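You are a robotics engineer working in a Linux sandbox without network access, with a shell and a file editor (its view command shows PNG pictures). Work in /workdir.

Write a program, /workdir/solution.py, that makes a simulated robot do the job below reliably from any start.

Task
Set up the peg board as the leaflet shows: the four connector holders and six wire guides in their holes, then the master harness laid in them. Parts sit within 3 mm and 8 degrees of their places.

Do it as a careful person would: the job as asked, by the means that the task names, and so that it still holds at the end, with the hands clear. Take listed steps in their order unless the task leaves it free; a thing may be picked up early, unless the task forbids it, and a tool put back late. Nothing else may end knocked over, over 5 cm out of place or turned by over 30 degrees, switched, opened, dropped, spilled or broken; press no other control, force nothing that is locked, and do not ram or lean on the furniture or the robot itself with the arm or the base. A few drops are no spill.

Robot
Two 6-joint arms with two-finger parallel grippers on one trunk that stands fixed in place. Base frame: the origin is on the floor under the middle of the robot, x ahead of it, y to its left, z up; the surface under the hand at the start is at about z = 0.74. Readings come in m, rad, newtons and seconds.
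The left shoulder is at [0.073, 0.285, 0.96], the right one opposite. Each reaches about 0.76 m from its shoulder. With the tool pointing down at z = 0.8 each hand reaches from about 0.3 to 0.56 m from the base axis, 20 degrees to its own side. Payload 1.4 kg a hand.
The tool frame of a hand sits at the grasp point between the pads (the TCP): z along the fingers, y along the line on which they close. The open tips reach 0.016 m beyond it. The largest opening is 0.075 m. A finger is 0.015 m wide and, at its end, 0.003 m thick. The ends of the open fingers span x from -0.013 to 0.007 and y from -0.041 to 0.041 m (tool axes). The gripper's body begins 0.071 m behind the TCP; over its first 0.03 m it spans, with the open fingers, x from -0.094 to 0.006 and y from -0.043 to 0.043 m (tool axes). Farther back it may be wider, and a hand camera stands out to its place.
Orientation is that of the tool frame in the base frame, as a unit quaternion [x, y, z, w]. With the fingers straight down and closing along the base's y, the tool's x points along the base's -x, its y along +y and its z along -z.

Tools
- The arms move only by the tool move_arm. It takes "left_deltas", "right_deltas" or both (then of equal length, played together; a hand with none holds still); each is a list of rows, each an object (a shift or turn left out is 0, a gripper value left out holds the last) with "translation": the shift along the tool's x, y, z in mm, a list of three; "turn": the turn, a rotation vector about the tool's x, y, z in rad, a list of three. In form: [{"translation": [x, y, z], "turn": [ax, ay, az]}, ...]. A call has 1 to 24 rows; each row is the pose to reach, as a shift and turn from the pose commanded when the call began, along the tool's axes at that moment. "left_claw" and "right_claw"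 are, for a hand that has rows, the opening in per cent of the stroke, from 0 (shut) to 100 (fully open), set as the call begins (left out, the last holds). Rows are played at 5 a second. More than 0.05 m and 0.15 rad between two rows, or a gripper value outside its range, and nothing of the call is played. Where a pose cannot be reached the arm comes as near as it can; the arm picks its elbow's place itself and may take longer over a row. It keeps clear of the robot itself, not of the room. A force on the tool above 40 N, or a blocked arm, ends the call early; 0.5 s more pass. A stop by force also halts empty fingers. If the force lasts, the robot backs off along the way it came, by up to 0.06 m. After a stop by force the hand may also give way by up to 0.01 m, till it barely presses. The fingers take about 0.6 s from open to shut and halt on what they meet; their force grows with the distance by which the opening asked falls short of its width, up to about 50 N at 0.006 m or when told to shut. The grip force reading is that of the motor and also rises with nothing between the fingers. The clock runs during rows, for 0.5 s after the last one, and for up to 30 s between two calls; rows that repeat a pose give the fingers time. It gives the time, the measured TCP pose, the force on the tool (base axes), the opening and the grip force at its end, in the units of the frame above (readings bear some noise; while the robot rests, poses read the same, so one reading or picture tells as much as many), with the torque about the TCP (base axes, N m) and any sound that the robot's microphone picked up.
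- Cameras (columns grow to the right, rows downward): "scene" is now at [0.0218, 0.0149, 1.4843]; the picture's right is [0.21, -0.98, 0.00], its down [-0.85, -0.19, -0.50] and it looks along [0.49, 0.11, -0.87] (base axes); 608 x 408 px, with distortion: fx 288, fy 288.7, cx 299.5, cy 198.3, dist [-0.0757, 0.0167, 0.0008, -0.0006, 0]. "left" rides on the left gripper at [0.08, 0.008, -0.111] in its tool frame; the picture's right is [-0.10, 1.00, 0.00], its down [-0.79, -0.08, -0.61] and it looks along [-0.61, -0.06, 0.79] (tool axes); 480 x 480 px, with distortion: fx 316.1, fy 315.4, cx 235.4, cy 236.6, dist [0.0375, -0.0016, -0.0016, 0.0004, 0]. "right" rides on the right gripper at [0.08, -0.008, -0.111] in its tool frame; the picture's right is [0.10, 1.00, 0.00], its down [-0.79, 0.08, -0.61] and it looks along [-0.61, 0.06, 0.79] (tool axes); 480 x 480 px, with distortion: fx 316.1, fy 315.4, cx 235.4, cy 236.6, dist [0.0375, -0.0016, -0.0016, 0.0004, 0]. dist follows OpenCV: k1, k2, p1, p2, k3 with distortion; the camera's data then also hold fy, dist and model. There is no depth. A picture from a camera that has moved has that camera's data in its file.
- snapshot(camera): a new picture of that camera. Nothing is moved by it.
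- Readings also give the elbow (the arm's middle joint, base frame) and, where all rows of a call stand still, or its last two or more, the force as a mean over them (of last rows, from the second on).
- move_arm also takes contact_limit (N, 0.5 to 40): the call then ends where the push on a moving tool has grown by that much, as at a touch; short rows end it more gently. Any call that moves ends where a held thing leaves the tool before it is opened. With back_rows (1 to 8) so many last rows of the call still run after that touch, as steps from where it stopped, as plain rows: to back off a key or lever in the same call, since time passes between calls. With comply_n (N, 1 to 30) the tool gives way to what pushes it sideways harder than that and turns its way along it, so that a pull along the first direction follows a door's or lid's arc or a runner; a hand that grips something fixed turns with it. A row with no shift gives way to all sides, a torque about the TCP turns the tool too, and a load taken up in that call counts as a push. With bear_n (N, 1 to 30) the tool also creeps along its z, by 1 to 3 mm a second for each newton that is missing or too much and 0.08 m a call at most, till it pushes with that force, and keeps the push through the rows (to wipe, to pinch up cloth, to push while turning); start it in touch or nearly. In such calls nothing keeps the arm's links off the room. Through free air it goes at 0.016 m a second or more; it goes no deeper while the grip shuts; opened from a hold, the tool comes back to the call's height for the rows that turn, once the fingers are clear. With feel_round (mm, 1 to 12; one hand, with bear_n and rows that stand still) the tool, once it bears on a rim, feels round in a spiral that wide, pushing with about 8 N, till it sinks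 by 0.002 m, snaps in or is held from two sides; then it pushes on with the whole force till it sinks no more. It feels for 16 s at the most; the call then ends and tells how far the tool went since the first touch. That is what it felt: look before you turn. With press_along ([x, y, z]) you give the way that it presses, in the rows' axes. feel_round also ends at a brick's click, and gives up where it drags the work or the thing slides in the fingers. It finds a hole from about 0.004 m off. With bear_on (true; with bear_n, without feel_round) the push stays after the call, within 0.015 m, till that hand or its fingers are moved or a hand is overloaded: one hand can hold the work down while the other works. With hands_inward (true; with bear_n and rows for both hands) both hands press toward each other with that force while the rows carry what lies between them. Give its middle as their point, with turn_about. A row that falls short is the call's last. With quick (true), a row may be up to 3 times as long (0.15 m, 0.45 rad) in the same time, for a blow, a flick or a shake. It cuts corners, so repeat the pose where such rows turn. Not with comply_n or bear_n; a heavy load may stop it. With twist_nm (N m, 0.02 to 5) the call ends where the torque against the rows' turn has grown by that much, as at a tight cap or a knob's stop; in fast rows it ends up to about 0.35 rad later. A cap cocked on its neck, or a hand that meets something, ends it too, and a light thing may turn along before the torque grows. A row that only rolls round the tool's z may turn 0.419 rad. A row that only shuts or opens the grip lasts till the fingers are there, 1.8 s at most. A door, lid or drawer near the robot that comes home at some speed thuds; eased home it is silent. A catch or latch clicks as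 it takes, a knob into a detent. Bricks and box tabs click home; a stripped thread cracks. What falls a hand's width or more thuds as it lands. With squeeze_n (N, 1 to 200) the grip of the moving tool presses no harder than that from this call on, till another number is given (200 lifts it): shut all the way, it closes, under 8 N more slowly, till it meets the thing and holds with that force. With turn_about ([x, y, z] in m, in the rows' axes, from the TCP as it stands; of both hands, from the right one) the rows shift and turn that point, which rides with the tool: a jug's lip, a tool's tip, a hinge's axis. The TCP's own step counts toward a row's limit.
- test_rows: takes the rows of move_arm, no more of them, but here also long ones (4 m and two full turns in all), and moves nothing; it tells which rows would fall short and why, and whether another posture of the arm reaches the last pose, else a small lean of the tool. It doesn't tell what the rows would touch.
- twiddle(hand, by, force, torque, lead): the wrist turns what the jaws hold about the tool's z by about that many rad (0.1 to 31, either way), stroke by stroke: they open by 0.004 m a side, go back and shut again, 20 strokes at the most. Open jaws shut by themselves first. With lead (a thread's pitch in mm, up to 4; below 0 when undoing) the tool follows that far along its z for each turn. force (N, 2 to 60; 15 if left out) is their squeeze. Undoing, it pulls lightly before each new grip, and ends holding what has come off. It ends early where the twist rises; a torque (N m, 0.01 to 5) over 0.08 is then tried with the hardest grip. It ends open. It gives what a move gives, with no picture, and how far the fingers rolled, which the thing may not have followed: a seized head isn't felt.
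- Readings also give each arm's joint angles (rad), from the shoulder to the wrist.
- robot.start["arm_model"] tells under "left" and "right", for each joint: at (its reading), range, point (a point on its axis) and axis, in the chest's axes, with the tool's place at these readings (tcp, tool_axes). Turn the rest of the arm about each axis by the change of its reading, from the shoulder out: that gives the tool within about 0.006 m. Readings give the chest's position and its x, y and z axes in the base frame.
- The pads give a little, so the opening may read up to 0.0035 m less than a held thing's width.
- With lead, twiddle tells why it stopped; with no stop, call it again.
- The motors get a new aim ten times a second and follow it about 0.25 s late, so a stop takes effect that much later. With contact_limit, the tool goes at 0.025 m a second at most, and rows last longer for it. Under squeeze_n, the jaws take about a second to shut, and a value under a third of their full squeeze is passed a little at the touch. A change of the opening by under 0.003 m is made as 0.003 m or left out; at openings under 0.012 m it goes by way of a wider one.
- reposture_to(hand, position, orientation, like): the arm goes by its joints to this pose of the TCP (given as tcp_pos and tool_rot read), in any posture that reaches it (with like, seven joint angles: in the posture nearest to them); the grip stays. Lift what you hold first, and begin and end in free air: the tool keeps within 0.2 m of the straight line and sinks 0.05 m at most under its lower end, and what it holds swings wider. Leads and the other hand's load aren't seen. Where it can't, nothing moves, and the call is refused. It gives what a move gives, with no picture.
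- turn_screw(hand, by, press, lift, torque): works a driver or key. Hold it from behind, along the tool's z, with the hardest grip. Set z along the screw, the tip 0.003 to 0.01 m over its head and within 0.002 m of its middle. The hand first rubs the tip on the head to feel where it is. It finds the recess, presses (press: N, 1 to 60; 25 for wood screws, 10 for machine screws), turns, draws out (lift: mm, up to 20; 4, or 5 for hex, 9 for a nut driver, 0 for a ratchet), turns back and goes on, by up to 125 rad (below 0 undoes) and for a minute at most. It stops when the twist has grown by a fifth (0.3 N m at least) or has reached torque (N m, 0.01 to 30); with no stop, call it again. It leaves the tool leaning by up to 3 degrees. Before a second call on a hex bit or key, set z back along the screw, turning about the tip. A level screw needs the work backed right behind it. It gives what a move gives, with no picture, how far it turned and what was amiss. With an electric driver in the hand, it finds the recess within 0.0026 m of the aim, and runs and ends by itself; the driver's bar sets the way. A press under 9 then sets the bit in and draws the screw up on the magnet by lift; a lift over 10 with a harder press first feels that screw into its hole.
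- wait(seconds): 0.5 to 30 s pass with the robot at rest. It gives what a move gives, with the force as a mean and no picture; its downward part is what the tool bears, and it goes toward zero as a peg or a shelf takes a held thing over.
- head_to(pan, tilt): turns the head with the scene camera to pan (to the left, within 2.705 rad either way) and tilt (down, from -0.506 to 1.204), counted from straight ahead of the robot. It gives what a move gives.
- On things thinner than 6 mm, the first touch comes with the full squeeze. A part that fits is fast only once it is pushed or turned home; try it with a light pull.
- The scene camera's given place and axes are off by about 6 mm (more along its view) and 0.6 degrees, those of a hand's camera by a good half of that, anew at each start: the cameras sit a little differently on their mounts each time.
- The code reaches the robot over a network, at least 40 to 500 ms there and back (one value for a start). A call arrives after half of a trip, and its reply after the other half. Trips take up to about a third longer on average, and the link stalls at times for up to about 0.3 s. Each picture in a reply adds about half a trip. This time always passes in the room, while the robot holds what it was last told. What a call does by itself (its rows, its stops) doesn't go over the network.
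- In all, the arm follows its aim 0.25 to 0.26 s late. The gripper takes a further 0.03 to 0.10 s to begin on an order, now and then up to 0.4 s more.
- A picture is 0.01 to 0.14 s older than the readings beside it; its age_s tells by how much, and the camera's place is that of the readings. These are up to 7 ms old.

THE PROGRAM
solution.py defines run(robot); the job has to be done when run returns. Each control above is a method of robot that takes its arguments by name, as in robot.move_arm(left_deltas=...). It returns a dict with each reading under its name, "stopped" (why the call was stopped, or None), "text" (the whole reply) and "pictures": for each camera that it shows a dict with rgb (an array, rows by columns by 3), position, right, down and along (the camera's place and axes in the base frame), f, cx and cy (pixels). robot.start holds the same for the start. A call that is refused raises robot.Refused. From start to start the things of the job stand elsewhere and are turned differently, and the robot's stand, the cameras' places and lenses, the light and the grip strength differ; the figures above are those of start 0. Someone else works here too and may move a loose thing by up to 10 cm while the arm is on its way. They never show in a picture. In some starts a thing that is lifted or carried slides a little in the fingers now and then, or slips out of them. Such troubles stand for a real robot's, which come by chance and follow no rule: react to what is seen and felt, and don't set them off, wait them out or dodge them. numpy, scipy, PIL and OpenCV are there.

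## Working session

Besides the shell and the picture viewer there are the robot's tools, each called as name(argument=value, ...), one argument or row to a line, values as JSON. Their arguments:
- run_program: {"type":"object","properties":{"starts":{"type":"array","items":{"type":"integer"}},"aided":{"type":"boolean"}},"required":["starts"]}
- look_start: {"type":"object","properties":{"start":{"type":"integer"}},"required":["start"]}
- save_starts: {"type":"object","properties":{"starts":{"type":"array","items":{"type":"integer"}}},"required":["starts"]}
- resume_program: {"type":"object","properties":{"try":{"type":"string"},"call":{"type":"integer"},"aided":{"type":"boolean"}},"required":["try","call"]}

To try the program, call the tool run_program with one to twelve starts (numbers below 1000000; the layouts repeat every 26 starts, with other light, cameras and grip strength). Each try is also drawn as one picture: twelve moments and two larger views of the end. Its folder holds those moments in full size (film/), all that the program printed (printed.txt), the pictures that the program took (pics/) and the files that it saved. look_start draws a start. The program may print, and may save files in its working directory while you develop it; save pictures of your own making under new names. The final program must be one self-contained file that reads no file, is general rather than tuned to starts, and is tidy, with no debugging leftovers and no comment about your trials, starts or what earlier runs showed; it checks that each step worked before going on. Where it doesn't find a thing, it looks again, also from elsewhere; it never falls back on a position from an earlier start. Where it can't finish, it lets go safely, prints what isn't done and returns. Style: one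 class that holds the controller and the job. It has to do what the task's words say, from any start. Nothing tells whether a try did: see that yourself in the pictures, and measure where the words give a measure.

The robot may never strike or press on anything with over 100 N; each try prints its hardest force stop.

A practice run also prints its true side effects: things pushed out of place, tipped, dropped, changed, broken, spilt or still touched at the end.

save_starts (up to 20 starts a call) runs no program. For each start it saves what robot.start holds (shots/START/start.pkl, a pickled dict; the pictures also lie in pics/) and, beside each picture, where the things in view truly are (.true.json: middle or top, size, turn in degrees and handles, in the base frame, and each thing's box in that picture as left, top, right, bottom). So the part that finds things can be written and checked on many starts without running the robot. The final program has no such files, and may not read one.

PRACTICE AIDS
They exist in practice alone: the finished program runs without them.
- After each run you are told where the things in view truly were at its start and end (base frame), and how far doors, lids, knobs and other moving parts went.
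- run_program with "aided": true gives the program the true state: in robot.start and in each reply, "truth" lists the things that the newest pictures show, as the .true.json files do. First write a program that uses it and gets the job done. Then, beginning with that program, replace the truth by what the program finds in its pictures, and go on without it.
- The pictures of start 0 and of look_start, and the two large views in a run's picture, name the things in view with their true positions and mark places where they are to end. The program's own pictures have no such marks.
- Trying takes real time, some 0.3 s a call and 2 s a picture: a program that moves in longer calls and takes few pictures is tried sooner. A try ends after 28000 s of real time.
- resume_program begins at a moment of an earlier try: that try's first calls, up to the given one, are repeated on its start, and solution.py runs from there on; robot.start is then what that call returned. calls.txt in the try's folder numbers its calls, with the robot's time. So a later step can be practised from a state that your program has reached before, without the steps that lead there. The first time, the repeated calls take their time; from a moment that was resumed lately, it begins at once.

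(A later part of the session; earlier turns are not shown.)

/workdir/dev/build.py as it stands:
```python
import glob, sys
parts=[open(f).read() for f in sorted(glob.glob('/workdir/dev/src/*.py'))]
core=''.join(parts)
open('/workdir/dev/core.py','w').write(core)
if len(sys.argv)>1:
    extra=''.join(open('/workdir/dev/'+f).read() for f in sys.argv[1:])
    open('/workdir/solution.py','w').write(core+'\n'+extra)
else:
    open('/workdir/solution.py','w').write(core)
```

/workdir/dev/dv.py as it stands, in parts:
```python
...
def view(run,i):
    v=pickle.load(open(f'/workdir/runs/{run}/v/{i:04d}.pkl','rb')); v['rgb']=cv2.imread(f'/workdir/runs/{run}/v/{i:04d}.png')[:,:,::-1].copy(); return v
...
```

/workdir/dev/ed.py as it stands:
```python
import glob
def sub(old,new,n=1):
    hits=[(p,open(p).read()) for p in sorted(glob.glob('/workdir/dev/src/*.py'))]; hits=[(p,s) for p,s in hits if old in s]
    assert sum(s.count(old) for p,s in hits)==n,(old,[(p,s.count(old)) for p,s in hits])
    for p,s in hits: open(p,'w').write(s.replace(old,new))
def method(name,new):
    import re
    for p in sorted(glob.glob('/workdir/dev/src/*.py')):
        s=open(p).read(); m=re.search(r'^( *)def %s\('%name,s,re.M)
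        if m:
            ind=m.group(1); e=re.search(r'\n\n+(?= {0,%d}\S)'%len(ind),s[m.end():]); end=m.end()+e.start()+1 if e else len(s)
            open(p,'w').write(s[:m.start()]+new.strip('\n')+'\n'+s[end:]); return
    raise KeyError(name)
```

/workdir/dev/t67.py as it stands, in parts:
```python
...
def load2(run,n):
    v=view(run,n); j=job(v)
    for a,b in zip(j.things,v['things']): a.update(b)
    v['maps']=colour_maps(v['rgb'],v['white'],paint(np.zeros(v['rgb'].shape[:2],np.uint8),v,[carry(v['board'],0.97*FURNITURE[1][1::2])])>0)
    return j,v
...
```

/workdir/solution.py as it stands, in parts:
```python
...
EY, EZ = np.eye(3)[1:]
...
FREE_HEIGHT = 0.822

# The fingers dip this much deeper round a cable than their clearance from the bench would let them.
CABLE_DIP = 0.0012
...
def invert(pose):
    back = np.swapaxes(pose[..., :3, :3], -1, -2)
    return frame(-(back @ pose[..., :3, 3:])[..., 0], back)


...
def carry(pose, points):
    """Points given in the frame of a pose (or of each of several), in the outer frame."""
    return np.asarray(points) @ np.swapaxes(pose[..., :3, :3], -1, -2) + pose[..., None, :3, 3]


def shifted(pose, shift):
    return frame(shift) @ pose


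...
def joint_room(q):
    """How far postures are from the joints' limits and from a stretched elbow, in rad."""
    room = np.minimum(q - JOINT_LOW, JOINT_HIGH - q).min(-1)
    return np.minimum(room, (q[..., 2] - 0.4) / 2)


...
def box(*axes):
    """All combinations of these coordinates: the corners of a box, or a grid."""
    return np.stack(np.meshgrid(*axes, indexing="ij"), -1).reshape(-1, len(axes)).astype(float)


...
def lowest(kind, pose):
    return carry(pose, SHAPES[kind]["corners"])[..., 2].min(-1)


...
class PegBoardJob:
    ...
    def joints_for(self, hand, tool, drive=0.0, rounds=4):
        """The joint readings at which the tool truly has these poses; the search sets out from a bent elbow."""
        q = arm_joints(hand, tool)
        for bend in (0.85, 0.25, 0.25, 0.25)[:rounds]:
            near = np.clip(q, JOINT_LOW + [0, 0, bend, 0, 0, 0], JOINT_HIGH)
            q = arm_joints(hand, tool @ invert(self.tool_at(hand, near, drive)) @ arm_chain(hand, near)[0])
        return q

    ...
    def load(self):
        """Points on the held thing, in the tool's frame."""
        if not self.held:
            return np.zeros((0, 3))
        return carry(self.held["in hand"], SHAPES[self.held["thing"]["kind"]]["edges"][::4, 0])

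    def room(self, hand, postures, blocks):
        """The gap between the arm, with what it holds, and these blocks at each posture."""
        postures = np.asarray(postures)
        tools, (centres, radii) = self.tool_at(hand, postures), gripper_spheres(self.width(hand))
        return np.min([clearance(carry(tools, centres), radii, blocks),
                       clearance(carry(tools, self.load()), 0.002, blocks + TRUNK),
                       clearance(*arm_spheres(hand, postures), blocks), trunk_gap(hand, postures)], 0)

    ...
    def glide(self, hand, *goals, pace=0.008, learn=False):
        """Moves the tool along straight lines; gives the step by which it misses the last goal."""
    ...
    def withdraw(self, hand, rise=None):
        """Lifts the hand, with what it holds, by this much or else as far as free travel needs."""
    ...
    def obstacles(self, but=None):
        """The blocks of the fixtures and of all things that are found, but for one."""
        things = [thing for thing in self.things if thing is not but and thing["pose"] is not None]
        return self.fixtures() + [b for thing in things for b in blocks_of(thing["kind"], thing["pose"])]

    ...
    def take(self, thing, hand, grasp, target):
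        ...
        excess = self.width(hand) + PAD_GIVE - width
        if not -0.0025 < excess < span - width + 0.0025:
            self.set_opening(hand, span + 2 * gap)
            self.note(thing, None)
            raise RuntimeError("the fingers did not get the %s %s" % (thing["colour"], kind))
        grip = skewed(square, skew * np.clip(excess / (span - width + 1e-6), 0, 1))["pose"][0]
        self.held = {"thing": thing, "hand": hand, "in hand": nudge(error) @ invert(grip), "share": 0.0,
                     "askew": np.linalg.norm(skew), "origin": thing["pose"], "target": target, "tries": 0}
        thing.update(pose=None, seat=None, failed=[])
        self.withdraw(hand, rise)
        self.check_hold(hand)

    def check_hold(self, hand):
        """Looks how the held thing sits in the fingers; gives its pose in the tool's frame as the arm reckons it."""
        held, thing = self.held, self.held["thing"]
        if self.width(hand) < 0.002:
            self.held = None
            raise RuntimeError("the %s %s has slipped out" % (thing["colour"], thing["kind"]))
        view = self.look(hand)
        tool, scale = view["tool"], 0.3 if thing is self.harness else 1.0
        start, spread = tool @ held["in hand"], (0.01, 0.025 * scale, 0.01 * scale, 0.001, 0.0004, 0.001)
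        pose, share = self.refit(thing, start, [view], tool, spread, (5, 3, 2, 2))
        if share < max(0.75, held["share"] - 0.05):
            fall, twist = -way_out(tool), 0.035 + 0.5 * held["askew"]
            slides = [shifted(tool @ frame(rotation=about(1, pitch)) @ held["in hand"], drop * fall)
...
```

run_program(
  starts=[78,79,82,83,85,86,87,88,89,65,92,102],
)

```text
start 78: the program ran to its end; ended at 1180 s after 706 calls; force stops 0; side effects: none; picture: runs/031_start78/film.png
truly, at the start (base frame, m): wire guide middle [0.291, -0.44, 0.768], turned -100.0 degrees; wire guide middle [0.416, -0.223, 0.757], turned -90.0 degrees; wire guide middle [0.555, -0.227, 0.768], turned -83.0 degrees; wire guide middle [0.546, -0.11, 0.768], turned 35.0 degrees; wire guide middle [0.617, -0.28, 0.768], turned -51.0 degrees; wire guide middle [0.622, -0.335, 0.768], turned -52.0 degrees; connector holder middle [0.42, -0.449, 0.758], turned -85.0 degrees; connector holder middle [0.564, -0.33, 0.757], turned -64.0 degrees; connector holder middle [0.353, -0.446, 0.758], turned 69.0 degrees; connector holder middle [0.217, -0.208, 0.758], turned -165.0 degrees; master harness middle [0.399, 0.38, 0.748], turned -131.0 degrees; peg stand middle [0.385, -0.33, 0.75], turned -90.0 degrees
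truly, at the end (base frame, m): wire guide middle [0.38, -0.025, 0.775], turned -90.0 degrees; wire guide middle [0.33, -0.075, 0.775], turned -180.0 degrees; wire guide middle [0.38, -0.125, 0.775], turned 90.0 degrees; wire guide middle [0.38, 0.075, 0.775], turned 90.0 degrees; wire guide middle [0.28, -0.125, 0.775], turned 90.0 degrees; wire guide middle [0.43, 0.025, 0.775], turned 1.0 degrees; connector holder middle [0.38, 0.127, 0.768], turned -89.0 degrees; connector holder middle [0.482, 0.025, 0.768], turned -180.0 degrees; connector holder middle [0.38, -0.177, 0.768], turned 90.0 degrees; connector holder middle [0.28, -0.177, 0.768], turned 91.0 degrees; master harness middle [0.382, -0.026, 0.783], turned -90.0 degrees; parts bin middle [0.29, 0.725, 0.777], turned -178.0 degrees; wire spool middle [0.27, -0.735, 0.77], turned 0.0 degrees; peg stand middle [0.385, -0.33, 0.75], turned -90.0 degrees
Setback: the blue holder is not where it was
The peg board is set up and the harness is laid in.

start 79: the program ran to its end; ended at 1084 s after 695 calls; force stops 0; side effects: none; picture: runs/031_start79/film.png
truly, at the start (base frame, m): wire guide middle [0.443, -0.335, 0.756], turned 90.0 degrees; wire guide middle [0.207, -0.194, 0.768], turned 163.0 degrees; wire guide middle [0.573, -0.269, 0.768], turned 143.0 degrees; wire guide middle [0.249, -0.562, 0.768], turned -99.0 degrees; wire guide middle [0.586, -0.331, 0.768], turned -70.0 degrees; wire guide middle [0.525, -0.328, 0.768], turned 68.0 degrees; connector holder middle [0.323, -0.554, 0.761], turned 5.0 degrees; connector holder middle [0.539, -0.103, 0.757], turned 68.0 degrees; connector holder middle [0.552, -0.174, 0.761], turned 11.0 degrees; connector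 holder middle [0.287, -0.322, 0.758], turned -99.0 degrees; master harness middle [0.474, 0.271, 0.748], turned -112.0 degrees; peg stand middle [0.385, -0.43, 0.75], turned -90.0 degrees
truly, at the end (base frame, m): wire guide middle [0.33, -0.175, 0.775], turned 0.0 degrees; wire guide middle [0.38, -0.225, 0.775], turned 89.0 degrees; wire guide middle [0.43, -0.075, 0.775], turned -179.0 degrees; wire guide middle [0.38, -0.125, 0.775], turned 90.0 degrees; wire guide middle [0.28, -0.225, 0.775], turned -90.0 degrees; wire guide middle [0.38, -0.025, 0.775], turned 90.0 degrees; connector holder middle [0.38, 0.027, 0.768], turned -90.0 degrees; connector holder middle [0.482, -0.075, 0.768], turned 180.0 degrees; connector holder middle [0.38, -0.277, 0.768], turned 90.0 degrees; connector holder middle [0.28, -0.277, 0.768], turned 90.0 degrees; master harness middle [0.381, -0.125, 0.783], turned -90.0 degrees; parts bin middle [0.29, 0.625, 0.777], turned -178.0 degrees; peg stand middle [0.385, -0.43, 0.75], turned -90.0 degrees; wire spool middle [0.27, -0.835, 0.77], turned 0.0 degrees
Setback: the peg does not go into its hole
The peg board is set up and the harness is laid in.

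start 82: the program ran to its end; ended at 830 s after 538 calls; force stops 0; side effects: none; picture: runs/031_start82/film.png
truly, at the start (base frame, m): wire guide middle [0.309, -0.462, 0.768], turned -8.0 degrees; wire guide middle [0.232, -0.448, 0.768], turned 21.0 degrees; wire guide middle [0.545, -0.051, 0.768], turned -160.0 degrees; wire guide middle [0.218, -0.234, 0.768], turned 99.0 degrees; wire guide middle [0.39, -0.498, 0.768], turned -164.0 degrees; wire guide middle [0.63, -0.263, 0.768], turned -32.0 degrees; connector holder middle [0.302, -0.227, 0.758], turned -89.0 degrees; connector holder middle [0.506, -0.434, 0.757], turned 9.0 degrees; connector holder middle [0.581, -0.2, 0.761], turned 71.0 degrees; connector holder middle [0.492, -0.225, 0.761], turned 1.0 degrees; master harness middle [0.398, 0.362, 0.748], turned 132.0 degrees; peg stand middle [0.385, -0.33, 0.75], turned -90.0 degrees
truly, at the end (base frame, m): wire guide middle [0.38, -0.025, 0.775], turned 90.0 degrees; wire guide middle [0.38, -0.125, 0.775], turned 89.0 degrees; wire guide middle [0.38, 0.075, 0.775], turned -90.0 degrees; wire guide middle [0.33, -0.075, 0.775], turned 180.0 degrees; wire guide middle [0.28, -0.125, 0.775], turned -90.0 degrees; wire guide middle [0.43, 0.025, 0.775], turned 0.0 degrees; connector holder middle [0.38, 0.127, 0.768], turned -90.0 degrees; connector holder middle [0.482, 0.025, 0.768], turned -180.0 degrees; connector holder middle [0.38, -0.177, 0.768], turned 90.0 degrees; connector holder middle [0.28, -0.177, 0.768], turned 90.0 degrees; master harness middle [0.381, -0.025, 0.783], turned -90.0 degrees; parts bin middle [0.29, 0.725, 0.777], turned -178.0 degrees; wire spool middle [0.27, -0.735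, 0.77], turned 0.0 degrees; peg stand middle [0.385, -0.33, 0.75], turned -90.0 degrees
The peg board is set up and the harness is laid in.

start 83: the program ran to its end; ended at 975 s after 513 calls; force stops 0; side effects: none; picture: runs/031_start83/film.png
truly, at the start (base frame, m): wire guide middle [0.276, -0.364, 0.768], turned -158.0 degrees; wire guide middle [0.268, -0.478, 0.768], turned -48.0 degrees; wire guide middle [0.272, -0.209, 0.768], turned -158.0 degrees; wire guide middle [0.389, -0.588, 0.768], turned 78.0 degrees; wire guide middle [0.698, -0.483, 0.768], turned -81.0 degrees; wire guide middle [0.424, -0.642, 0.768], turned -108.0 degrees; connector holder middle [0.624, -0.361, 0.761], turned 90.0 degrees; connector holder middle [0.447, -0.584, 0.761], turned 14.0 degrees; connector holder middle [0.541, -0.666, 0.761], turned -88.0 degrees; connector holder middle [0.673, -0.433, 0.761], turned 44.0 degrees; master harness middle [0.411, 0.234, 0.748], turned -101.0 degrees; peg stand middle [0.435, -0.48, 0.75], turned -90.0 degrees
truly, at the end (base frame, m): wire guide middle [0.43, -0.175, 0.775], turned -90.0 degrees; wire guide middle [0.43, -0.275, 0.775], turned 90.0 degrees; wire guide middle [0.43, -0.075, 0.775], turned -90.0 degrees; wire guide middle [0.33, -0.275, 0.775], turned -90.0 degrees; wire guide middle [0.38, -0.225, 0.775], turned 0.0 degrees; wire guide middle [0.48, -0.125, 0.775], turned 1.0 degrees; connector holder middle [0.43, -0.023, 0.768], turned -90.0 degrees; connector holder middle [0.532, -0.125, 0.768], turned 180.0 degrees; connector holder middle [0.43, -0.327, 0.768], turned 90.0 degrees; connector holder middle [0.33, -0.327, 0.768], turned 90.0 degrees; master harness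 middle [0.432, -0.175, 0.783], turned -90.0 degrees; parts bin middle [0.34, 0.575, 0.777], turned -178.0 degrees; peg stand middle [0.435, -0.48, 0.75], turned -90.0 degrees
The peg board is set up and the harness is laid in.

start 85: the program ran to its end; ended at 1036 s after 590 calls; force stops 0; side effects: none; picture: runs/031_start85/film.png
truly, at the start (base frame, m): wire guide middle [0.281, -0.508, 0.768], turned 124.0 degrees; wire guide middle [0.236, -0.433, 0.768], turned 98.0 degrees; wire guide middle [0.571, -0.191, 0.768], turned 59.0 degrees; wire guide middle [0.516, -0.441, 0.768], turned -144.0 degrees; wire guide middle [0.36, -0.231, 0.76], turned 0.0 degrees; wire guide middle [0.227, -0.221, 0.768], turned 0.0 degrees; connector holder middle [0.337, -0.451, 0.757], turned 1.0 degrees; connector holder middle [0.565, 0.076, 0.761], turned 15.0 degrees; connector holder middle [0.431, -0.492, 0.761], turned 73.0 degrees; connector holder middle [0.35, -0.503, 0.757], turned 168.0 degrees; master harness middle [0.439, 0.403, 0.748], turned -161.0 degrees; wire spool middle [0.27, -0.735, 0.77], turned 0.0 degrees; peg stand middle [0.385, -0.33, 0.75], turned -90.0 degrees; parts bin middle [0.29, 0.725, 0.777], turned -178.0 degrees
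truly, at the end (base frame, m): wire guide middle [0.38, -0.025, 0.775], turned -90.0 degrees; wire guide middle [0.33, -0.075, 0.775], turned -180.0 degrees; wire guide middle [0.38, 0.075, 0.775], turned 90.0 degrees; wire guide middle [0.38, -0.125, 0.775], turned -90.0 degrees; wire guide middle [0.43, 0.025, 0.775], turned 180.0 degrees; wire guide middle [0.28, -0.125, 0.775], turned 90.0 degrees; connector holder middle [0.38, 0.127, 0.768], turned -90.0 degrees; connector holder middle [0.482, 0.025, 0.768], turned -180.0 degrees; connector holder middle [0.38, -0.177, 0.768], turned 90.0 degrees; connector holder middle [0.28, -0.177, 0.768], turned 90.0 degrees; master harness middle [0.382, -0.024, 0.783], turned -90.0 degrees; parts bin middle [0.29, 0.725, 0.777], turned -178.0 degrees; wire spool middle [0.27, -0.735, 0.77], turned 0.0 degrees; peg stand middle [0.385, -0.33, 0.75], turned -90.0 degrees
The peg board is set up and the harness is laid in.

start 86: the program ran to its end; ended at 1527 s after 906 calls; force stops 0; side effects: wj fork1 on the floor; picture: runs/031_start86/film.png
truly, at the start (base frame, m): wire guide middle [0.245, -0.227, 0.748], turned 172.0 degrees; wire guide middle [0.652, -0.39, 0.768], turned 179.0 degrees; wire guide middle [0.543, -0.625, 0.768], turned -48.0 degrees; wire guide middle [0.618, -0.316, 0.768], turned -21.0 degrees; wire guide middle [0.447, -0.612, 0.768], turned -69.0 degrees; wire guide middle [0.373, -0.371, 0.768], turned 6.0 degrees; connector holder middle [0.254, -0.419, 0.757], turned -25.0 degrees; connector holder middle [0.272, -0.336, 0.761], turned 102.0 degrees; connector holder middle [0.723, -0.474, 0.761], turned 146.0 degrees; connector holder middle [0.538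, -0.373, 0.761], turned -178.0 degrees; master harness middle [0.422, 0.218, 0.748], turned -40.0 degrees; peg stand middle [0.435, -0.48, 0.75], turned -90.0 degrees
truly, at the end (base frame, m): wire guide middle [0.48, -0.125, 0.775], turned 180.0 degrees; wire guide middle [0.33, -0.275, 0.775], turned 90.0 degrees; wire guide middle [0.43, -0.275, 0.775], turned 90.0 degrees; wire guide middle [0.43, -0.175, 0.775], turned 90.0 degrees; wire guide middle [0.43, -0.075, 0.775], turned 90.0 degrees; connector holder middle [0.43, -0.023, 0.768], turned -90.0 degrees; connector holder middle [0.532, -0.125, 0.768], turned 180.0 degrees; connector holder middle [0.43, -0.327, 0.768], turned 90.0 degrees; connector holder middle [0.33, -0.327, 0.768], turned 90.0 degrees; master harness middle [0.422, 0.218, 0.748], turned -40.0 degrees; parts bin middle [0.34, 0.575, 0.777], turned -178.0 degrees; peg stand middle [0.435, -0.48, 0.75], turned -90.0 degrees
Setback: the right arm was stopped
Setback: no way was found for the orange guide
Setback: no way was found for the orange guide
Setback: no way was found for the orange guide
Setback: no way was found for the orange guide
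Setback: no way was found for the orange guide
Setback: no way was found for the orange guide
Setback: no way was found for the orange guide
Setback: no way was found for the orange guide
Not in place: the orange guide, the master harness

start 87: the program ran to its end; ended at 831 s after 524 calls; force stops 0; side effects: none; picture: runs/031_start87/film.png
truly, at the start (base frame, m): wire guide middle [0.493, -0.277, 0.768], turned 51.0 degrees; wire guide middle [0.271, -0.203, 0.768], turned 156.0 degrees; wire guide middle [0.611, -0.319, 0.768], turned -7.0 degrees; wire guide middle [0.545, -0.289, 0.768], turned -136.0 degrees; wire guide middle [0.654, -0.266, 0.768], turned -4.0 degrees; wire guide middle [0.71, -0.297, 0.768], turned -173.0 degrees; connector holder middle [0.41, -0.278, 0.761], turned 168.0 degrees; connector holder middle [0.3, -0.286, 0.757], turned 27.0 degrees; connector holder middle [0.647, -0.45, 0.761], turned -90.0 degrees; connector holder middle [0.605, -0.192, 0.761], turned -112.0 degrees; master harness middle [0.393, 0.271, 0.748], turned -103.0 degrees; wire spool middle [0.32, -0.785, 0.77], turned 0.0 degrees; peg stand middle [0.432, -0.402, 0.75], turned -88.0 degrees
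truly, at the end (base frame, m): wire guide middle [0.43, -0.175, 0.775], turned -90.0 degrees; wire guide middle [0.43, -0.075, 0.775], turned -90.0 degrees; wire guide middle [0.43, 0.025, 0.775], turned 90.0 degrees; wire guide middle [0.33, -0.175, 0.775], turned -90.0 degrees; wire guide middle [0.48, -0.025, 0.775], turned 1.0 degrees; wire guide middle [0.38, -0.125, 0.775], turned 180.0 degrees; connector holder middle [0.43, 0.077, 0.768], turned -90.0 degrees; connector holder middle [0.532, -0.025, 0.768], turned -180.0 degrees; connector holder middle [0.43, -0.227, 0.768], turned 90.0 degrees; connector holder middle [0.33, -0.227, 0.768], turned 90.0 degrees; master harness middle [0.432, -0.075, 0.783], turned -90.0 degrees; parts bin middle [0.34, 0.675, 0.777], turned -178.0 degrees; wire spool middle [0.32, -0.785, 0.77], turned 0.0 degrees; peg stand middle [0.432, -0.402, 0.75], turned -88.0 degrees
The peg board is set up and the harness is laid in.

start 88: the program ran to its end; ended at 928 s after 570 calls; force stops 0; side effects: none; picture: runs/031_start88/film.png
truly, at the start (base frame, m): wire guide middle [0.354, -0.451, 0.768], turned -33.0 degrees; wire guide middle [0.568, -0.239, 0.768], turned 117.0 degrees; wire guide middle [0.634, -0.193, 0.768], turned -88.0 degrees; wire guide middle [0.62, -0.081, 0.768], turned -19.0 degrees; wire guide middle [0.408, -0.433, 0.768], turned 113.0 degrees; wire guide middle [0.704, -0.333, 0.768], turned -109.0 degrees; connector holder middle [0.55, -0.478, 0.761], turned -21.0 degrees; connector holder middle [0.422, -0.227, 0.757], turned -178.0 degrees; connector holder middle [0.633, -0.307, 0.761], turned 129.0 degrees; connector holder middle [0.437, -0.488, 0.761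], turned 153.0 degrees; master harness middle [0.445, 0.373, 0.748], turned 41.0 degrees; peg stand middle [0.435, -0.33, 0.75], turned -90.0 degrees
truly, at the end (base frame, m): wire guide middle [0.43, -0.125, 0.775], turned 90.0 degrees; wire guide middle [0.33, -0.125, 0.775], turned 90.0 degrees; wire guide middle [0.48, 0.025, 0.775], turned 0.0 degrees; wire guide middle [0.43, 0.075, 0.775], turned 90.0 degrees; wire guide middle [0.43, -0.025, 0.775], turned -90.0 degrees; wire guide middle [0.38, -0.075, 0.775], turned 0.0 degrees; connector holder middle [0.43, 0.127, 0.768], turned -90.0 degrees; connector holder middle [0.532, 0.025, 0.768], turned -180.0 degrees; connector holder middle [0.43, -0.177, 0.768], turned 90.0 degrees; connector holder middle [0.33, -0.177, 0.768], turned 90.0 degrees; master harness middle [0.431, -0.025, 0.783], turned -90.0 degrees; wire spool middle [0.32, -0.735, 0.77], turned 0.0 degrees; parts bin middle [0.34, 0.725, 0.777], turned -178.0 degrees; peg stand middle [0.435, -0.33, 0.75], turned -90.0 degrees
Setback: the red holder is not where it was
The peg board is set up and the harness is laid in.

start 89: the program ran to its end; ended at 1222 s after 614 calls; force stops 0; side effects: none; picture: runs/031_start89/film.png
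truly, at the start (base frame, m): wire guide middle [0.452, -0.5, 0.768], turned 167.0 degrees; wire guide middle [0.237, -0.261, 0.768], turned -165.0 degrees; wire guide middle [0.449, -0.244, 0.768], turned 131.0 degrees; wire guide middle [0.477, -0.48, 0.748], turned -56.0 degrees; wire guide middle [0.603, -0.145, 0.768], turned -13.0 degrees; wire guide middle [0.24, -0.477, 0.768], turned -61.0 degrees; connector holder middle [0.379, -0.466, 0.757], turned 13.0 degrees; connector holder middle [0.351, -0.244, 0.758], turned 92.0 degrees; connector holder middle [0.576, -0.218, 0.761], turned -116.0 degrees; connector holder middle [0.502, -0.246, 0.758], turned -86.0 degrees; master harness middle [0.419, 0.344, 0.748], turned 113.0 degrees; peg stand middle [0.43, -0.35, 0.75], turned -91.0 degrees
truly, at the end (base frame, m): wire guide middle [0.28, -0.125, 0.775], turned -90.0 degrees; wire guide middle [0.33, -0.075, 0.775], turned 180.0 degrees; wire guide middle [0.38, -0.125, 0.775], turned -90.0 degrees; wire guide middle [0.43, 0.025, 0.775], turned 180.0 degrees; wire guide middle [0.38, 0.075, 0.775], turned 90.0 degrees; wire guide middle [0.38, -0.025, 0.775], turned 90.0 degrees; connector holder middle [0.38, 0.127, 0.768], turned -90.0 degrees; connector holder middle [0.482, 0.025, 0.768], turned 180.0 degrees; connector holder middle [0.38, -0.177, 0.768], turned 90.0 degrees; connector holder middle [0.28, -0.177, 0.768], turned 90.0 degrees; master harness middle [0.38, -0.024, 0.783], turned -90.0 degrees; wire spool middle [0.27, -0.735, 0.77], turned 0.0 degrees; parts bin middle [0.29, 0.725, 0.777], turned -178.0 degrees; peg stand middle [0.43, -0.35, 0.75], turned -91.0 degrees
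The peg board is set up and the harness is laid in.

start 65: the program ran to its end; ended at 1186 s after 625 calls; force stops 0; side effects: none; picture: runs/031_start65/film.png
truly, at the start (base frame, m): wire guide middle [0.609, -0.229, 0.768], turned 142.0 degrees; wire guide middle [0.425, -0.282, 0.755], turned -90.0 degrees; wire guide middle [0.597, -0.074, 0.768], turned -150.0 degrees; wire guide middle [0.645, -0.405, 0.768], turned -5.0 degrees; wire guide middle [0.358, -0.288, 0.768], turned -177.0 degrees; wire guide middle [0.464, -0.498, 0.768], turned -57.0 degrees; connector holder middle [0.374, -0.516, 0.761], turned -156.0 degrees; connector holder middle [0.626, -0.343, 0.758], turned 7.0 degrees; connector holder middle [0.267, -0.226, 0.757], turned 67.0 degrees; connector holder middle [0.313, -0.511, 0.761], turned -70.0 degrees; master harness middle [0.448, 0.27, 0.748], turned 179.0 degrees; peg stand middle [0.435, -0.38, 0.75], turned -90.0 degrees
truly, at the end (base frame, m): wire guide middle [0.33, -0.175, 0.775], turned -90.0 degrees; wire guide middle [0.38, -0.125, 0.775], turned 1.0 degrees; wire guide middle [0.43, 0.025, 0.775], turned -91.0 degrees; wire guide middle [0.48, -0.025, 0.775], turned 0.0 degrees; wire guide middle [0.43, -0.175, 0.775], turned -90.0 degrees; wire guide middle [0.43, -0.075, 0.775], turned 90.0 degrees; connector holder middle [0.43, 0.077, 0.768], turned -90.0 degrees; connector holder middle [0.532, -0.025, 0.768], turned -180.0 degrees; connector holder middle [0.43, -0.227, 0.768], turned 90.0 degrees; connector holder middle [0.33, -0.227, 0.768], turned 90.0 degrees; master harness middle [0.432, -0.077, 0.783], turned -90.0 degrees; parts bin middle [0.34, 0.675,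 0.777], turned -178.0 degrees; wire spool middle [0.32, -0.785, 0.77], turned 0.0 degrees; peg stand middle [0.435, -0.38, 0.75], turned -90.0 degrees
The peg board is set up and the harness is laid in.

start 92: the program ran to its end; ended at 1003 s after 646 calls; force stops 0; side effects: none; picture: runs/031_start92/film.png
truly, at the start (base frame, m): wire guide middle [0.463, -0.232, 0.755], turned 90.0 degrees; wire guide middle [0.606, -0.206, 0.768], turned 13.0 degrees; wire guide middle [0.294, -0.47, 0.768], turned -121.0 degrees; wire guide middle [0.571, -0.399, 0.768], turned 27.0 degrees; wire guide middle [0.653, -0.322, 0.768], turned 95.0 degrees; wire guide middle [0.605, -0.327, 0.768], turned -160.0 degrees; connector holder middle [0.216, -0.204, 0.761], turned 177.0 degrees; connector holder middle [0.559, -0.065, 0.761], turned -165.0 degrees; connector holder middle [0.553, -0.205, 0.761], turned -159.0 degrees; connector holder middle [0.204, -0.327, 0.758], turned -152.0 degrees; master harness middle [0.41, 0.381, 0.748], turned -109.0 degrees; peg stand middle [0.385, -0.33, 0.75], turned -90.0 degrees
truly, at the end (base frame, m): wire guide middle [0.33, -0.075, 0.775], turned 0.0 degrees; wire guide middle [0.38, -0.125, 0.775], turned 90.0 degrees; wire guide middle [0.38, -0.025, 0.775], turned -90.0 degrees; wire guide middle [0.38, 0.075, 0.775], turned 90.0 degrees; wire guide middle [0.43, 0.025, 0.775], turned 180.0 degrees; wire guide middle [0.28, -0.125, 0.775], turned -90.0 degrees; connector holder middle [0.38, 0.127, 0.768], turned -90.0 degrees; connector holder middle [0.482, 0.025, 0.768], turned -180.0 degrees; connector holder middle [0.38, -0.177, 0.768], turned 90.0 degrees; connector holder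 middle [0.28, -0.177, 0.768], turned 90.0 degrees; master harness middle [0.381, -0.024, 0.783], turned -90.0 degrees; parts bin middle [0.29, 0.725, 0.777], turned -178.0 degrees; wire spool middle [0.27, -0.735, 0.77], turned 0.0 degrees; peg stand middle [0.385, -0.33, 0.75], turned -90.0 degrees
The peg board is set up and the harness is laid in.

start 102: the program ran to its end; ended at 1104 s after 604 calls; force stops 0; side effects: none; picture: runs/031_start102/film.png
truly, at the start (base frame, m): wire guide middle [0.401, -0.608, 0.768], turned -162.0 degrees; wire guide middle [0.417, -0.326, 0.756], turned -90.0 degrees; wire guide middle [0.571, -0.212, 0.768], turned -14.0 degrees; wire guide middle [0.22, -0.375, 0.768], turned -71.0 degrees; wire guide middle [0.609, -0.451, 0.768], turned 168.0 degrees; wire guide middle [0.558, -0.264, 0.768], turned -168.0 degrees; connector holder middle [0.213, -0.22, 0.761], turned -110.0 degrees; connector holder middle [0.293, -0.328, 0.757], turned -8.0 degrees; connector holder middle [0.469, -0.602, 0.761], turned 4.0 degrees; connector holder middle [0.33, -0.536, 0.757], turned -32.0 degrees; master harness middle [0.456, 0.276, 0.748], turned 165.0 degrees; peg stand middle [0.385, -0.43, 0.75], turned -90.0 degrees
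truly, at the end (base frame, m): wire guide middle [0.38, -0.025, 0.775], turned -90.0 degrees; wire guide middle [0.33, -0.175, 0.775], turned 0.0 degrees; wire guide middle [0.38, -0.225, 0.775], turned 90.0 degrees; wire guide middle [0.43, -0.075, 0.775], turned 0.0 degrees; wire guide middle [0.28, -0.225, 0.775], turned -90.0 degrees; wire guide middle [0.38, -0.125, 0.775], turned -90.0 degrees; connector holder middle [0.38, 0.027, 0.768], turned -90.0 degrees; connector holder middle [0.482, -0.075, 0.768], turned 180.0 degrees; connector holder middle [0.38, -0.277, 0.768], turned 90.0 degrees; connector holder middle [0.28, -0.277, 0.768], turned 90.0 degrees; master harness middle [0.381, -0.125, 0.783], turned -90.0 degrees; parts bin middle [0.29, 0.625, 0.777], turned -178.0 degrees; peg stand middle [0.385, -0.43, 0.75], turned -90.0 degrees; wire spool middle [0.27, -0.835, 0.77], turned 0.0 degrees
The peg board is set up and the harness is laid in.
```

```bash
cd /workdir/runs; cmp /workdir/solution.py /workdir/dev/final_v3.py && echo clean; python3 - <<'E'
import cv2, numpy as np, glob, os
r='031_start86'
P=sorted(glob.glob(f'{r}/pics/*.png')); sc=[i for i,p in enumerate(P) if 'scene' in p]
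print([os.path.basename(P[i]) for i in sc])
L=[l.split() for l in open(f'{r}/calls.txt')]
h=[int(l[0]) for l in L if l[3]=='head_to'][2]
print(' '.join('%s:%s:%s'%(l[0],l[1],l[3][:4]) for l in L[h-40:h+3]))
i=sc[4]; ims=[]
for p in P[i-7:i+1]:
    im=cv2.resize(cv2.imread(p),(440,440)); cv2.putText(im,os.path.basename(p),(5,20),0,0.6,(0,0,255),2); ims.append(im)
cv2.imwrite('/tmp/m.png',np.vstack([np.hstack(ims[:4]),np.hstack(ims[4:])]))
E
```

```text
clean
['000_scene.png', '010_scene.png', '011_scene.png', '070_scene.png', '522_scene.png', '576_scene.png', '642_scene.png', '692_scene.png', '749_scene.png', '804_scene.png', '857_scene.png', '912_scene.png']
432:693.0:move 433:693.9:repo 434:694.0:snap 435:696.2:move 436:696.3:snap 437:697.6:move 438:698.7:move 439:699.7:move 440:700.7:move 441:701.8:move 442:702.8:move 443:703.8:move 444:705.3:move 445:706.7:move 446:707.7:move 447:709.2:move 448:710.4:move 449:710.5:snap 450:711.9:move 451:713.3:move 452:714.8:move 453:716.4:move 454:717.4:move 455:719.0:move 456:721.9:move 457:723.5:move 458:723.6:snap 459:729.7:move 460:730.5:repo 461:730.7:snap 462:732.4:move 463:734.3:move 464:734.4:snap 465:736.2:move 466:737.5:move 467:739.5:move 468:741.1:move 469:744.2:move 470:747.8:move 471:748.9:head 472:750.0:wait 473:750.2:snap 474:755.2:move
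```

View /tmp/m.png

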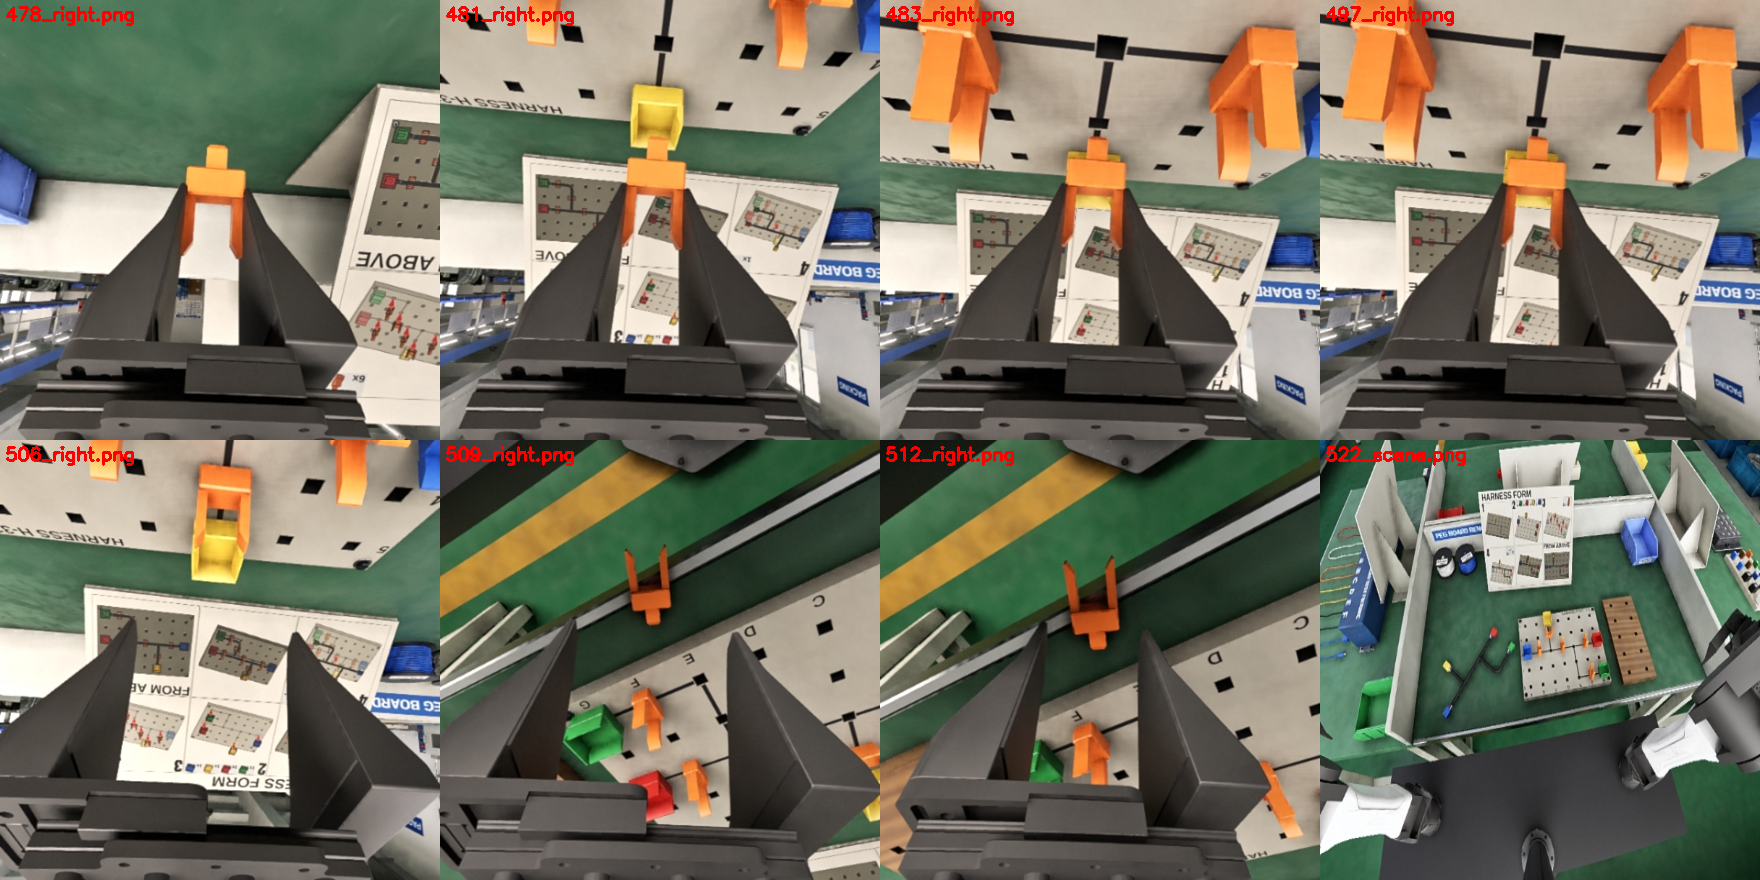

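```bash
cd /workdir/runs; python3 - <<'E'
import cv2, numpy as np, glob, os
r='031_start79'
P=sorted(glob.glob(f'{r}/pics/*.png')); sc=[i for i,p in enumerate(P) if 'scene' in p]
print([os.path.basename(P[i]) for i in sc])
i=sc[4]; ims=[]
for p in P[i-16:i]:
    im=cv2.imread(p)[70:330,110:370]; im=cv2.resize(im,(330,330),interpolation=cv2.INTER_CUBIC); cv2.putText(im,os.path.basename(p),(5,20),0,0.6,(0,0,255),2); ims.append(im)
ims=ims[1:]
cv2.imwrite('/tmp/m.png',np.vstack([np.hstack(ims[k:k+5]) for k in (0,5,10)]))
E
```

```text
['000_scene.png', '009_scene.png', '010_scene.png', '071_scene.png', '614_scene.png']
```

View /tmp/m.png

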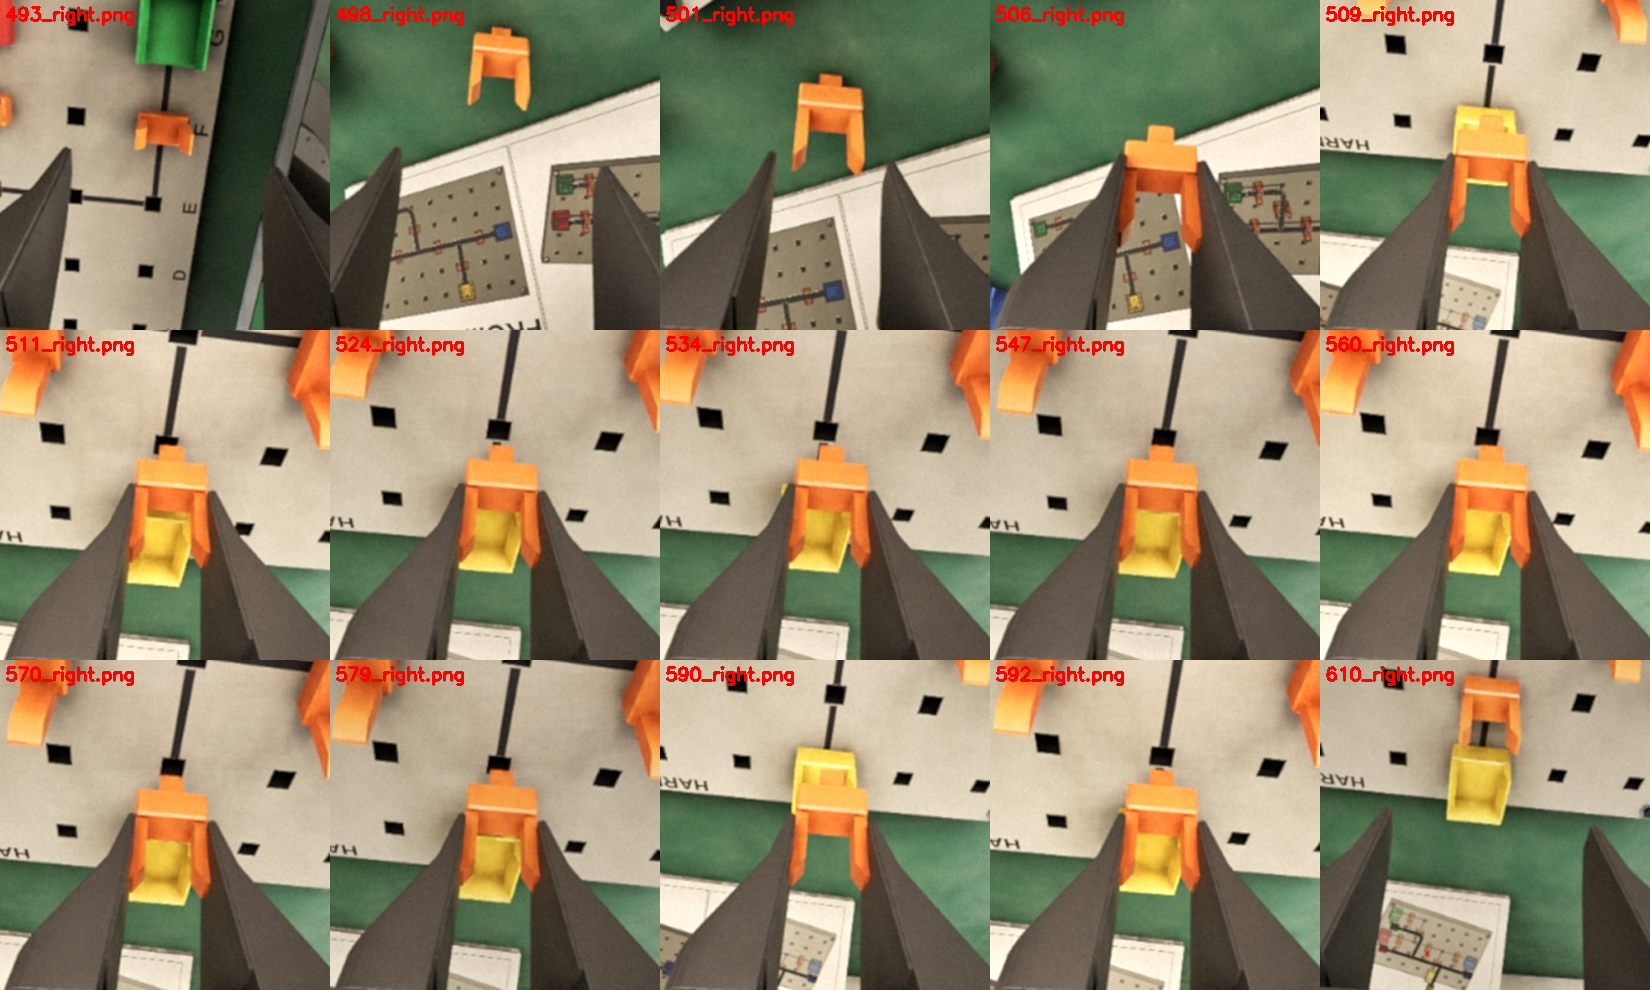

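```bash
cd /workdir/dev; export OMP_NUM_THREADS=1 OPENBLAS_NUM_THREADS=1; python3 - <<'E'
from ed import *
sub('''# The fingers dip this much deeper''','''# A thing that lies nearer to the bench's open front than the first x, in the board's frame, is lifted to the second.
BRINK, INLAND = -0.115, -0.07

# The fingers dip this much deeper''')
sub('''        thing.update(pose=None, seat=None, failed=[])
        self.withdraw(hand, rise)
        self.check_hold(hand)
''','''        thing.update(pose=None, seat=None, failed=[])
        self.lift(hand, rise)
        self.check_hold(hand)

    def lift(self, hand, rise):
        """Lifts the held thing; near the bench's open front it goes inwards too, so that it is not held over the edge."""
        tool, blocks = self.tool(hand), self.obstacles()
        x = (invert(self.board) @ middle_frame(self.held))[0, 3]
        for first, share in box((0.012, 0.025, 0.04, 0.055), (1.0, 0.7, 0.4)) if x < BRINK else ():
            goals = shifted(tool, np.linspace(first * EZ, rise * EZ + share * (INLAND - x) * self.board[:3, 0], 16))
            postures = self.joints_for(hand, goals)
            if joint_room(postures).min() > 0.02 and self.room(hand, postures, blocks).min() > 0.007:
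                self.glide(hand, goals[0], goals[-1], pace=0.01)
                return
        self.withdraw(hand, rise)
''')
sub('''        x = (invert(self.board) @ middle_frame(self.held))[0, 3]
''','''        x = carry(invert(self.board) @ tool, self.load())[:, 0].mean()
''')
sub('''"""Lifts the held thing; near the bench's open front it goes inwards too, so that it is not held over the edge."""''','''"""Lifts the held thing; near the bench's open front it goes inwards too, so as not to hang over the edge."""''')
E
python3 build.py; awk 'length>120' /workdir/solution.py | wc -l; cp final_v3.py /workdir/solution.py
cat > t84.py <<'E'
from t67 import *
from collections import Counter
runs=sorted(os.path.basename(r) for p in ('021','024','026') for r in glob.glob(f'/workdir/runs/{p}_*'))
C=[]
for run in runs:
    last=None
    for l in open(f'/workdir/runs/{run}/log.txt'):
        m=re.search(r'TAKE [a-z]+(\d+) \((-?\d+),(-?\d+).*(right|left) g',l)
        if m: last=[int(m.group(1)),m.group(4),int(m.group(2)),int(m.group(3))]
        m=re.search(r'hold v(\d+)',l)
        if m and last:
            if last[2]<-90: C.append((run,int(m.group(1)),*last))
            last=None
def one(c):
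    run,n,i,hand,x,y=c; j,v=load2(run,n); u=view(run,n-1); pose=u['things'][i]['pose']; j.errors=v['errors']; t=j.things[i]
    tool=pose@invert(v['held'][1]); j.held={'thing':t,'in hand':v['held'][1]}; j.tool=lambda h:tool; j.width=lambda h:v['width']; out=[]
    j.glide=lambda h,a,b,**k: out.append((round(1000*(a-tool)[2,3]),round(1000*(b-tool)[0,3]))); j.withdraw=lambda *a: out.append('up')
    j.lift(hand,FREE_HEIGHT-lowest(t['kind'],pose)); return x,y,hand,out[0]
with Pool(2) as P: R=P.map(one,C)
for r in sorted(R,key=lambda r:r[0]): print(r,end='; ')
E
python3 t84.py
```

```text
0
(-173, -69, 'right', (25, 102)); (-171, -348, 'right', (12, 102)); (-170, -176, 'right', (25, 112)); (-170, -113, 'right', (25, 108)); (-170, -187, 'right', (12, 40)); (-168, -189, 'right', (12, 97)); (-168, -97, 'right', (12, 96)); (-168, -97, 'right', (12, 96)); (-168, -97, 'right', (12, 97)); (-167, -160, 'right', (12, 95)); (-167, -160, 'right', (12, 95)); (-167, -160, 'right', (12, 96)); (-167, -160, 'right', (12, 95)); (-165, -309, 'right', (12, 38)); (-164, -121, 'right', (25, 69)); (-162, -209, 'right', (12, 92)); (-160, -250, 'right', (25, 90)); (-160, -250, 'right', (25, 91)); (-160, -250, 'right', (25, 90)); (-159, -128, 'right', (12, 36)); (-159, -166, 'right', (25, 41)); (-159, -173, 'right', (40, 86)); (-159, -181, 'right', (12, 38)); (-159, -302, 'right', (25, 89)); (-159, -302, 'right', (25, 89)); (-159, -302, 'right', (25, 89)); (-159, -302, 'right', (25, 88)); (-158, -233, 'right', (25, 87)); (-158, -151, 'right', (12, 39)); (-158, -193, 'right', (12, 88)); (-150, -421, 'right', (12, 81)); (-150, -421, 'right', (12, 80)); (-149, -136, 'right', (25, 32)); (-148, -423, 'right', (12, 77)); (-148, -64, 'right', (25, 78)); (-148, -64, 'right', (25, 78)); (-148, -64, 'right',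 (25, 78)); (-148, -64, 'right', (25, 78)); (-135, -199, 'right', (40, 27)); (-135, -199, 'right', (40, 27)); (-131, -438, 'right', (12, 61)); (-129, -428, 'right', (12, 60)); (-125, -216, 'right', (40, 64)); (-124, -447, 'right', (12, 56)); (-123, -420, 'right', (12, 53)); (-117, -439, 'right', (12, 48)); (-114, -203, 'right', (25, 56)); (-114, -204, 'right', (25, 56)); (-114, -204, 'right', (40, 56)); (-114, -203, 'right', (25, 56)); (-105, -214, 'right', 'up'); (-100, 100, 'left', 'up'); (-100, -422, 'right', 'up'); (-100, 100, 'left', 'up'); (-100, 0, 'right', 'up'); (-100, 0, 'right', 'up'); (-100, 100, 'left', 'up'); (-100, 0, 'right', 'up'); (-100, 0, 'right', 'up'); (-100, 0, 'right', 'up'); (-100, 0, 'right', 'up'); (-100, 0, 'right', 'up'); (-100, 0, 'right', 'up'); (-100, 0, 'right', 'up'); (-100, 0, 'left', 'up'); (-100, 0, 'right', 'up'); (-100, 0, 'right', 'up'); (-95, -195, 'right', 'up'); (-93, -418, 'right', 'up'); (-93, -193, 'right', 'up'); (-93, -417, 'right', 'up'); (-91, -435, 'right', 'up'); 
```

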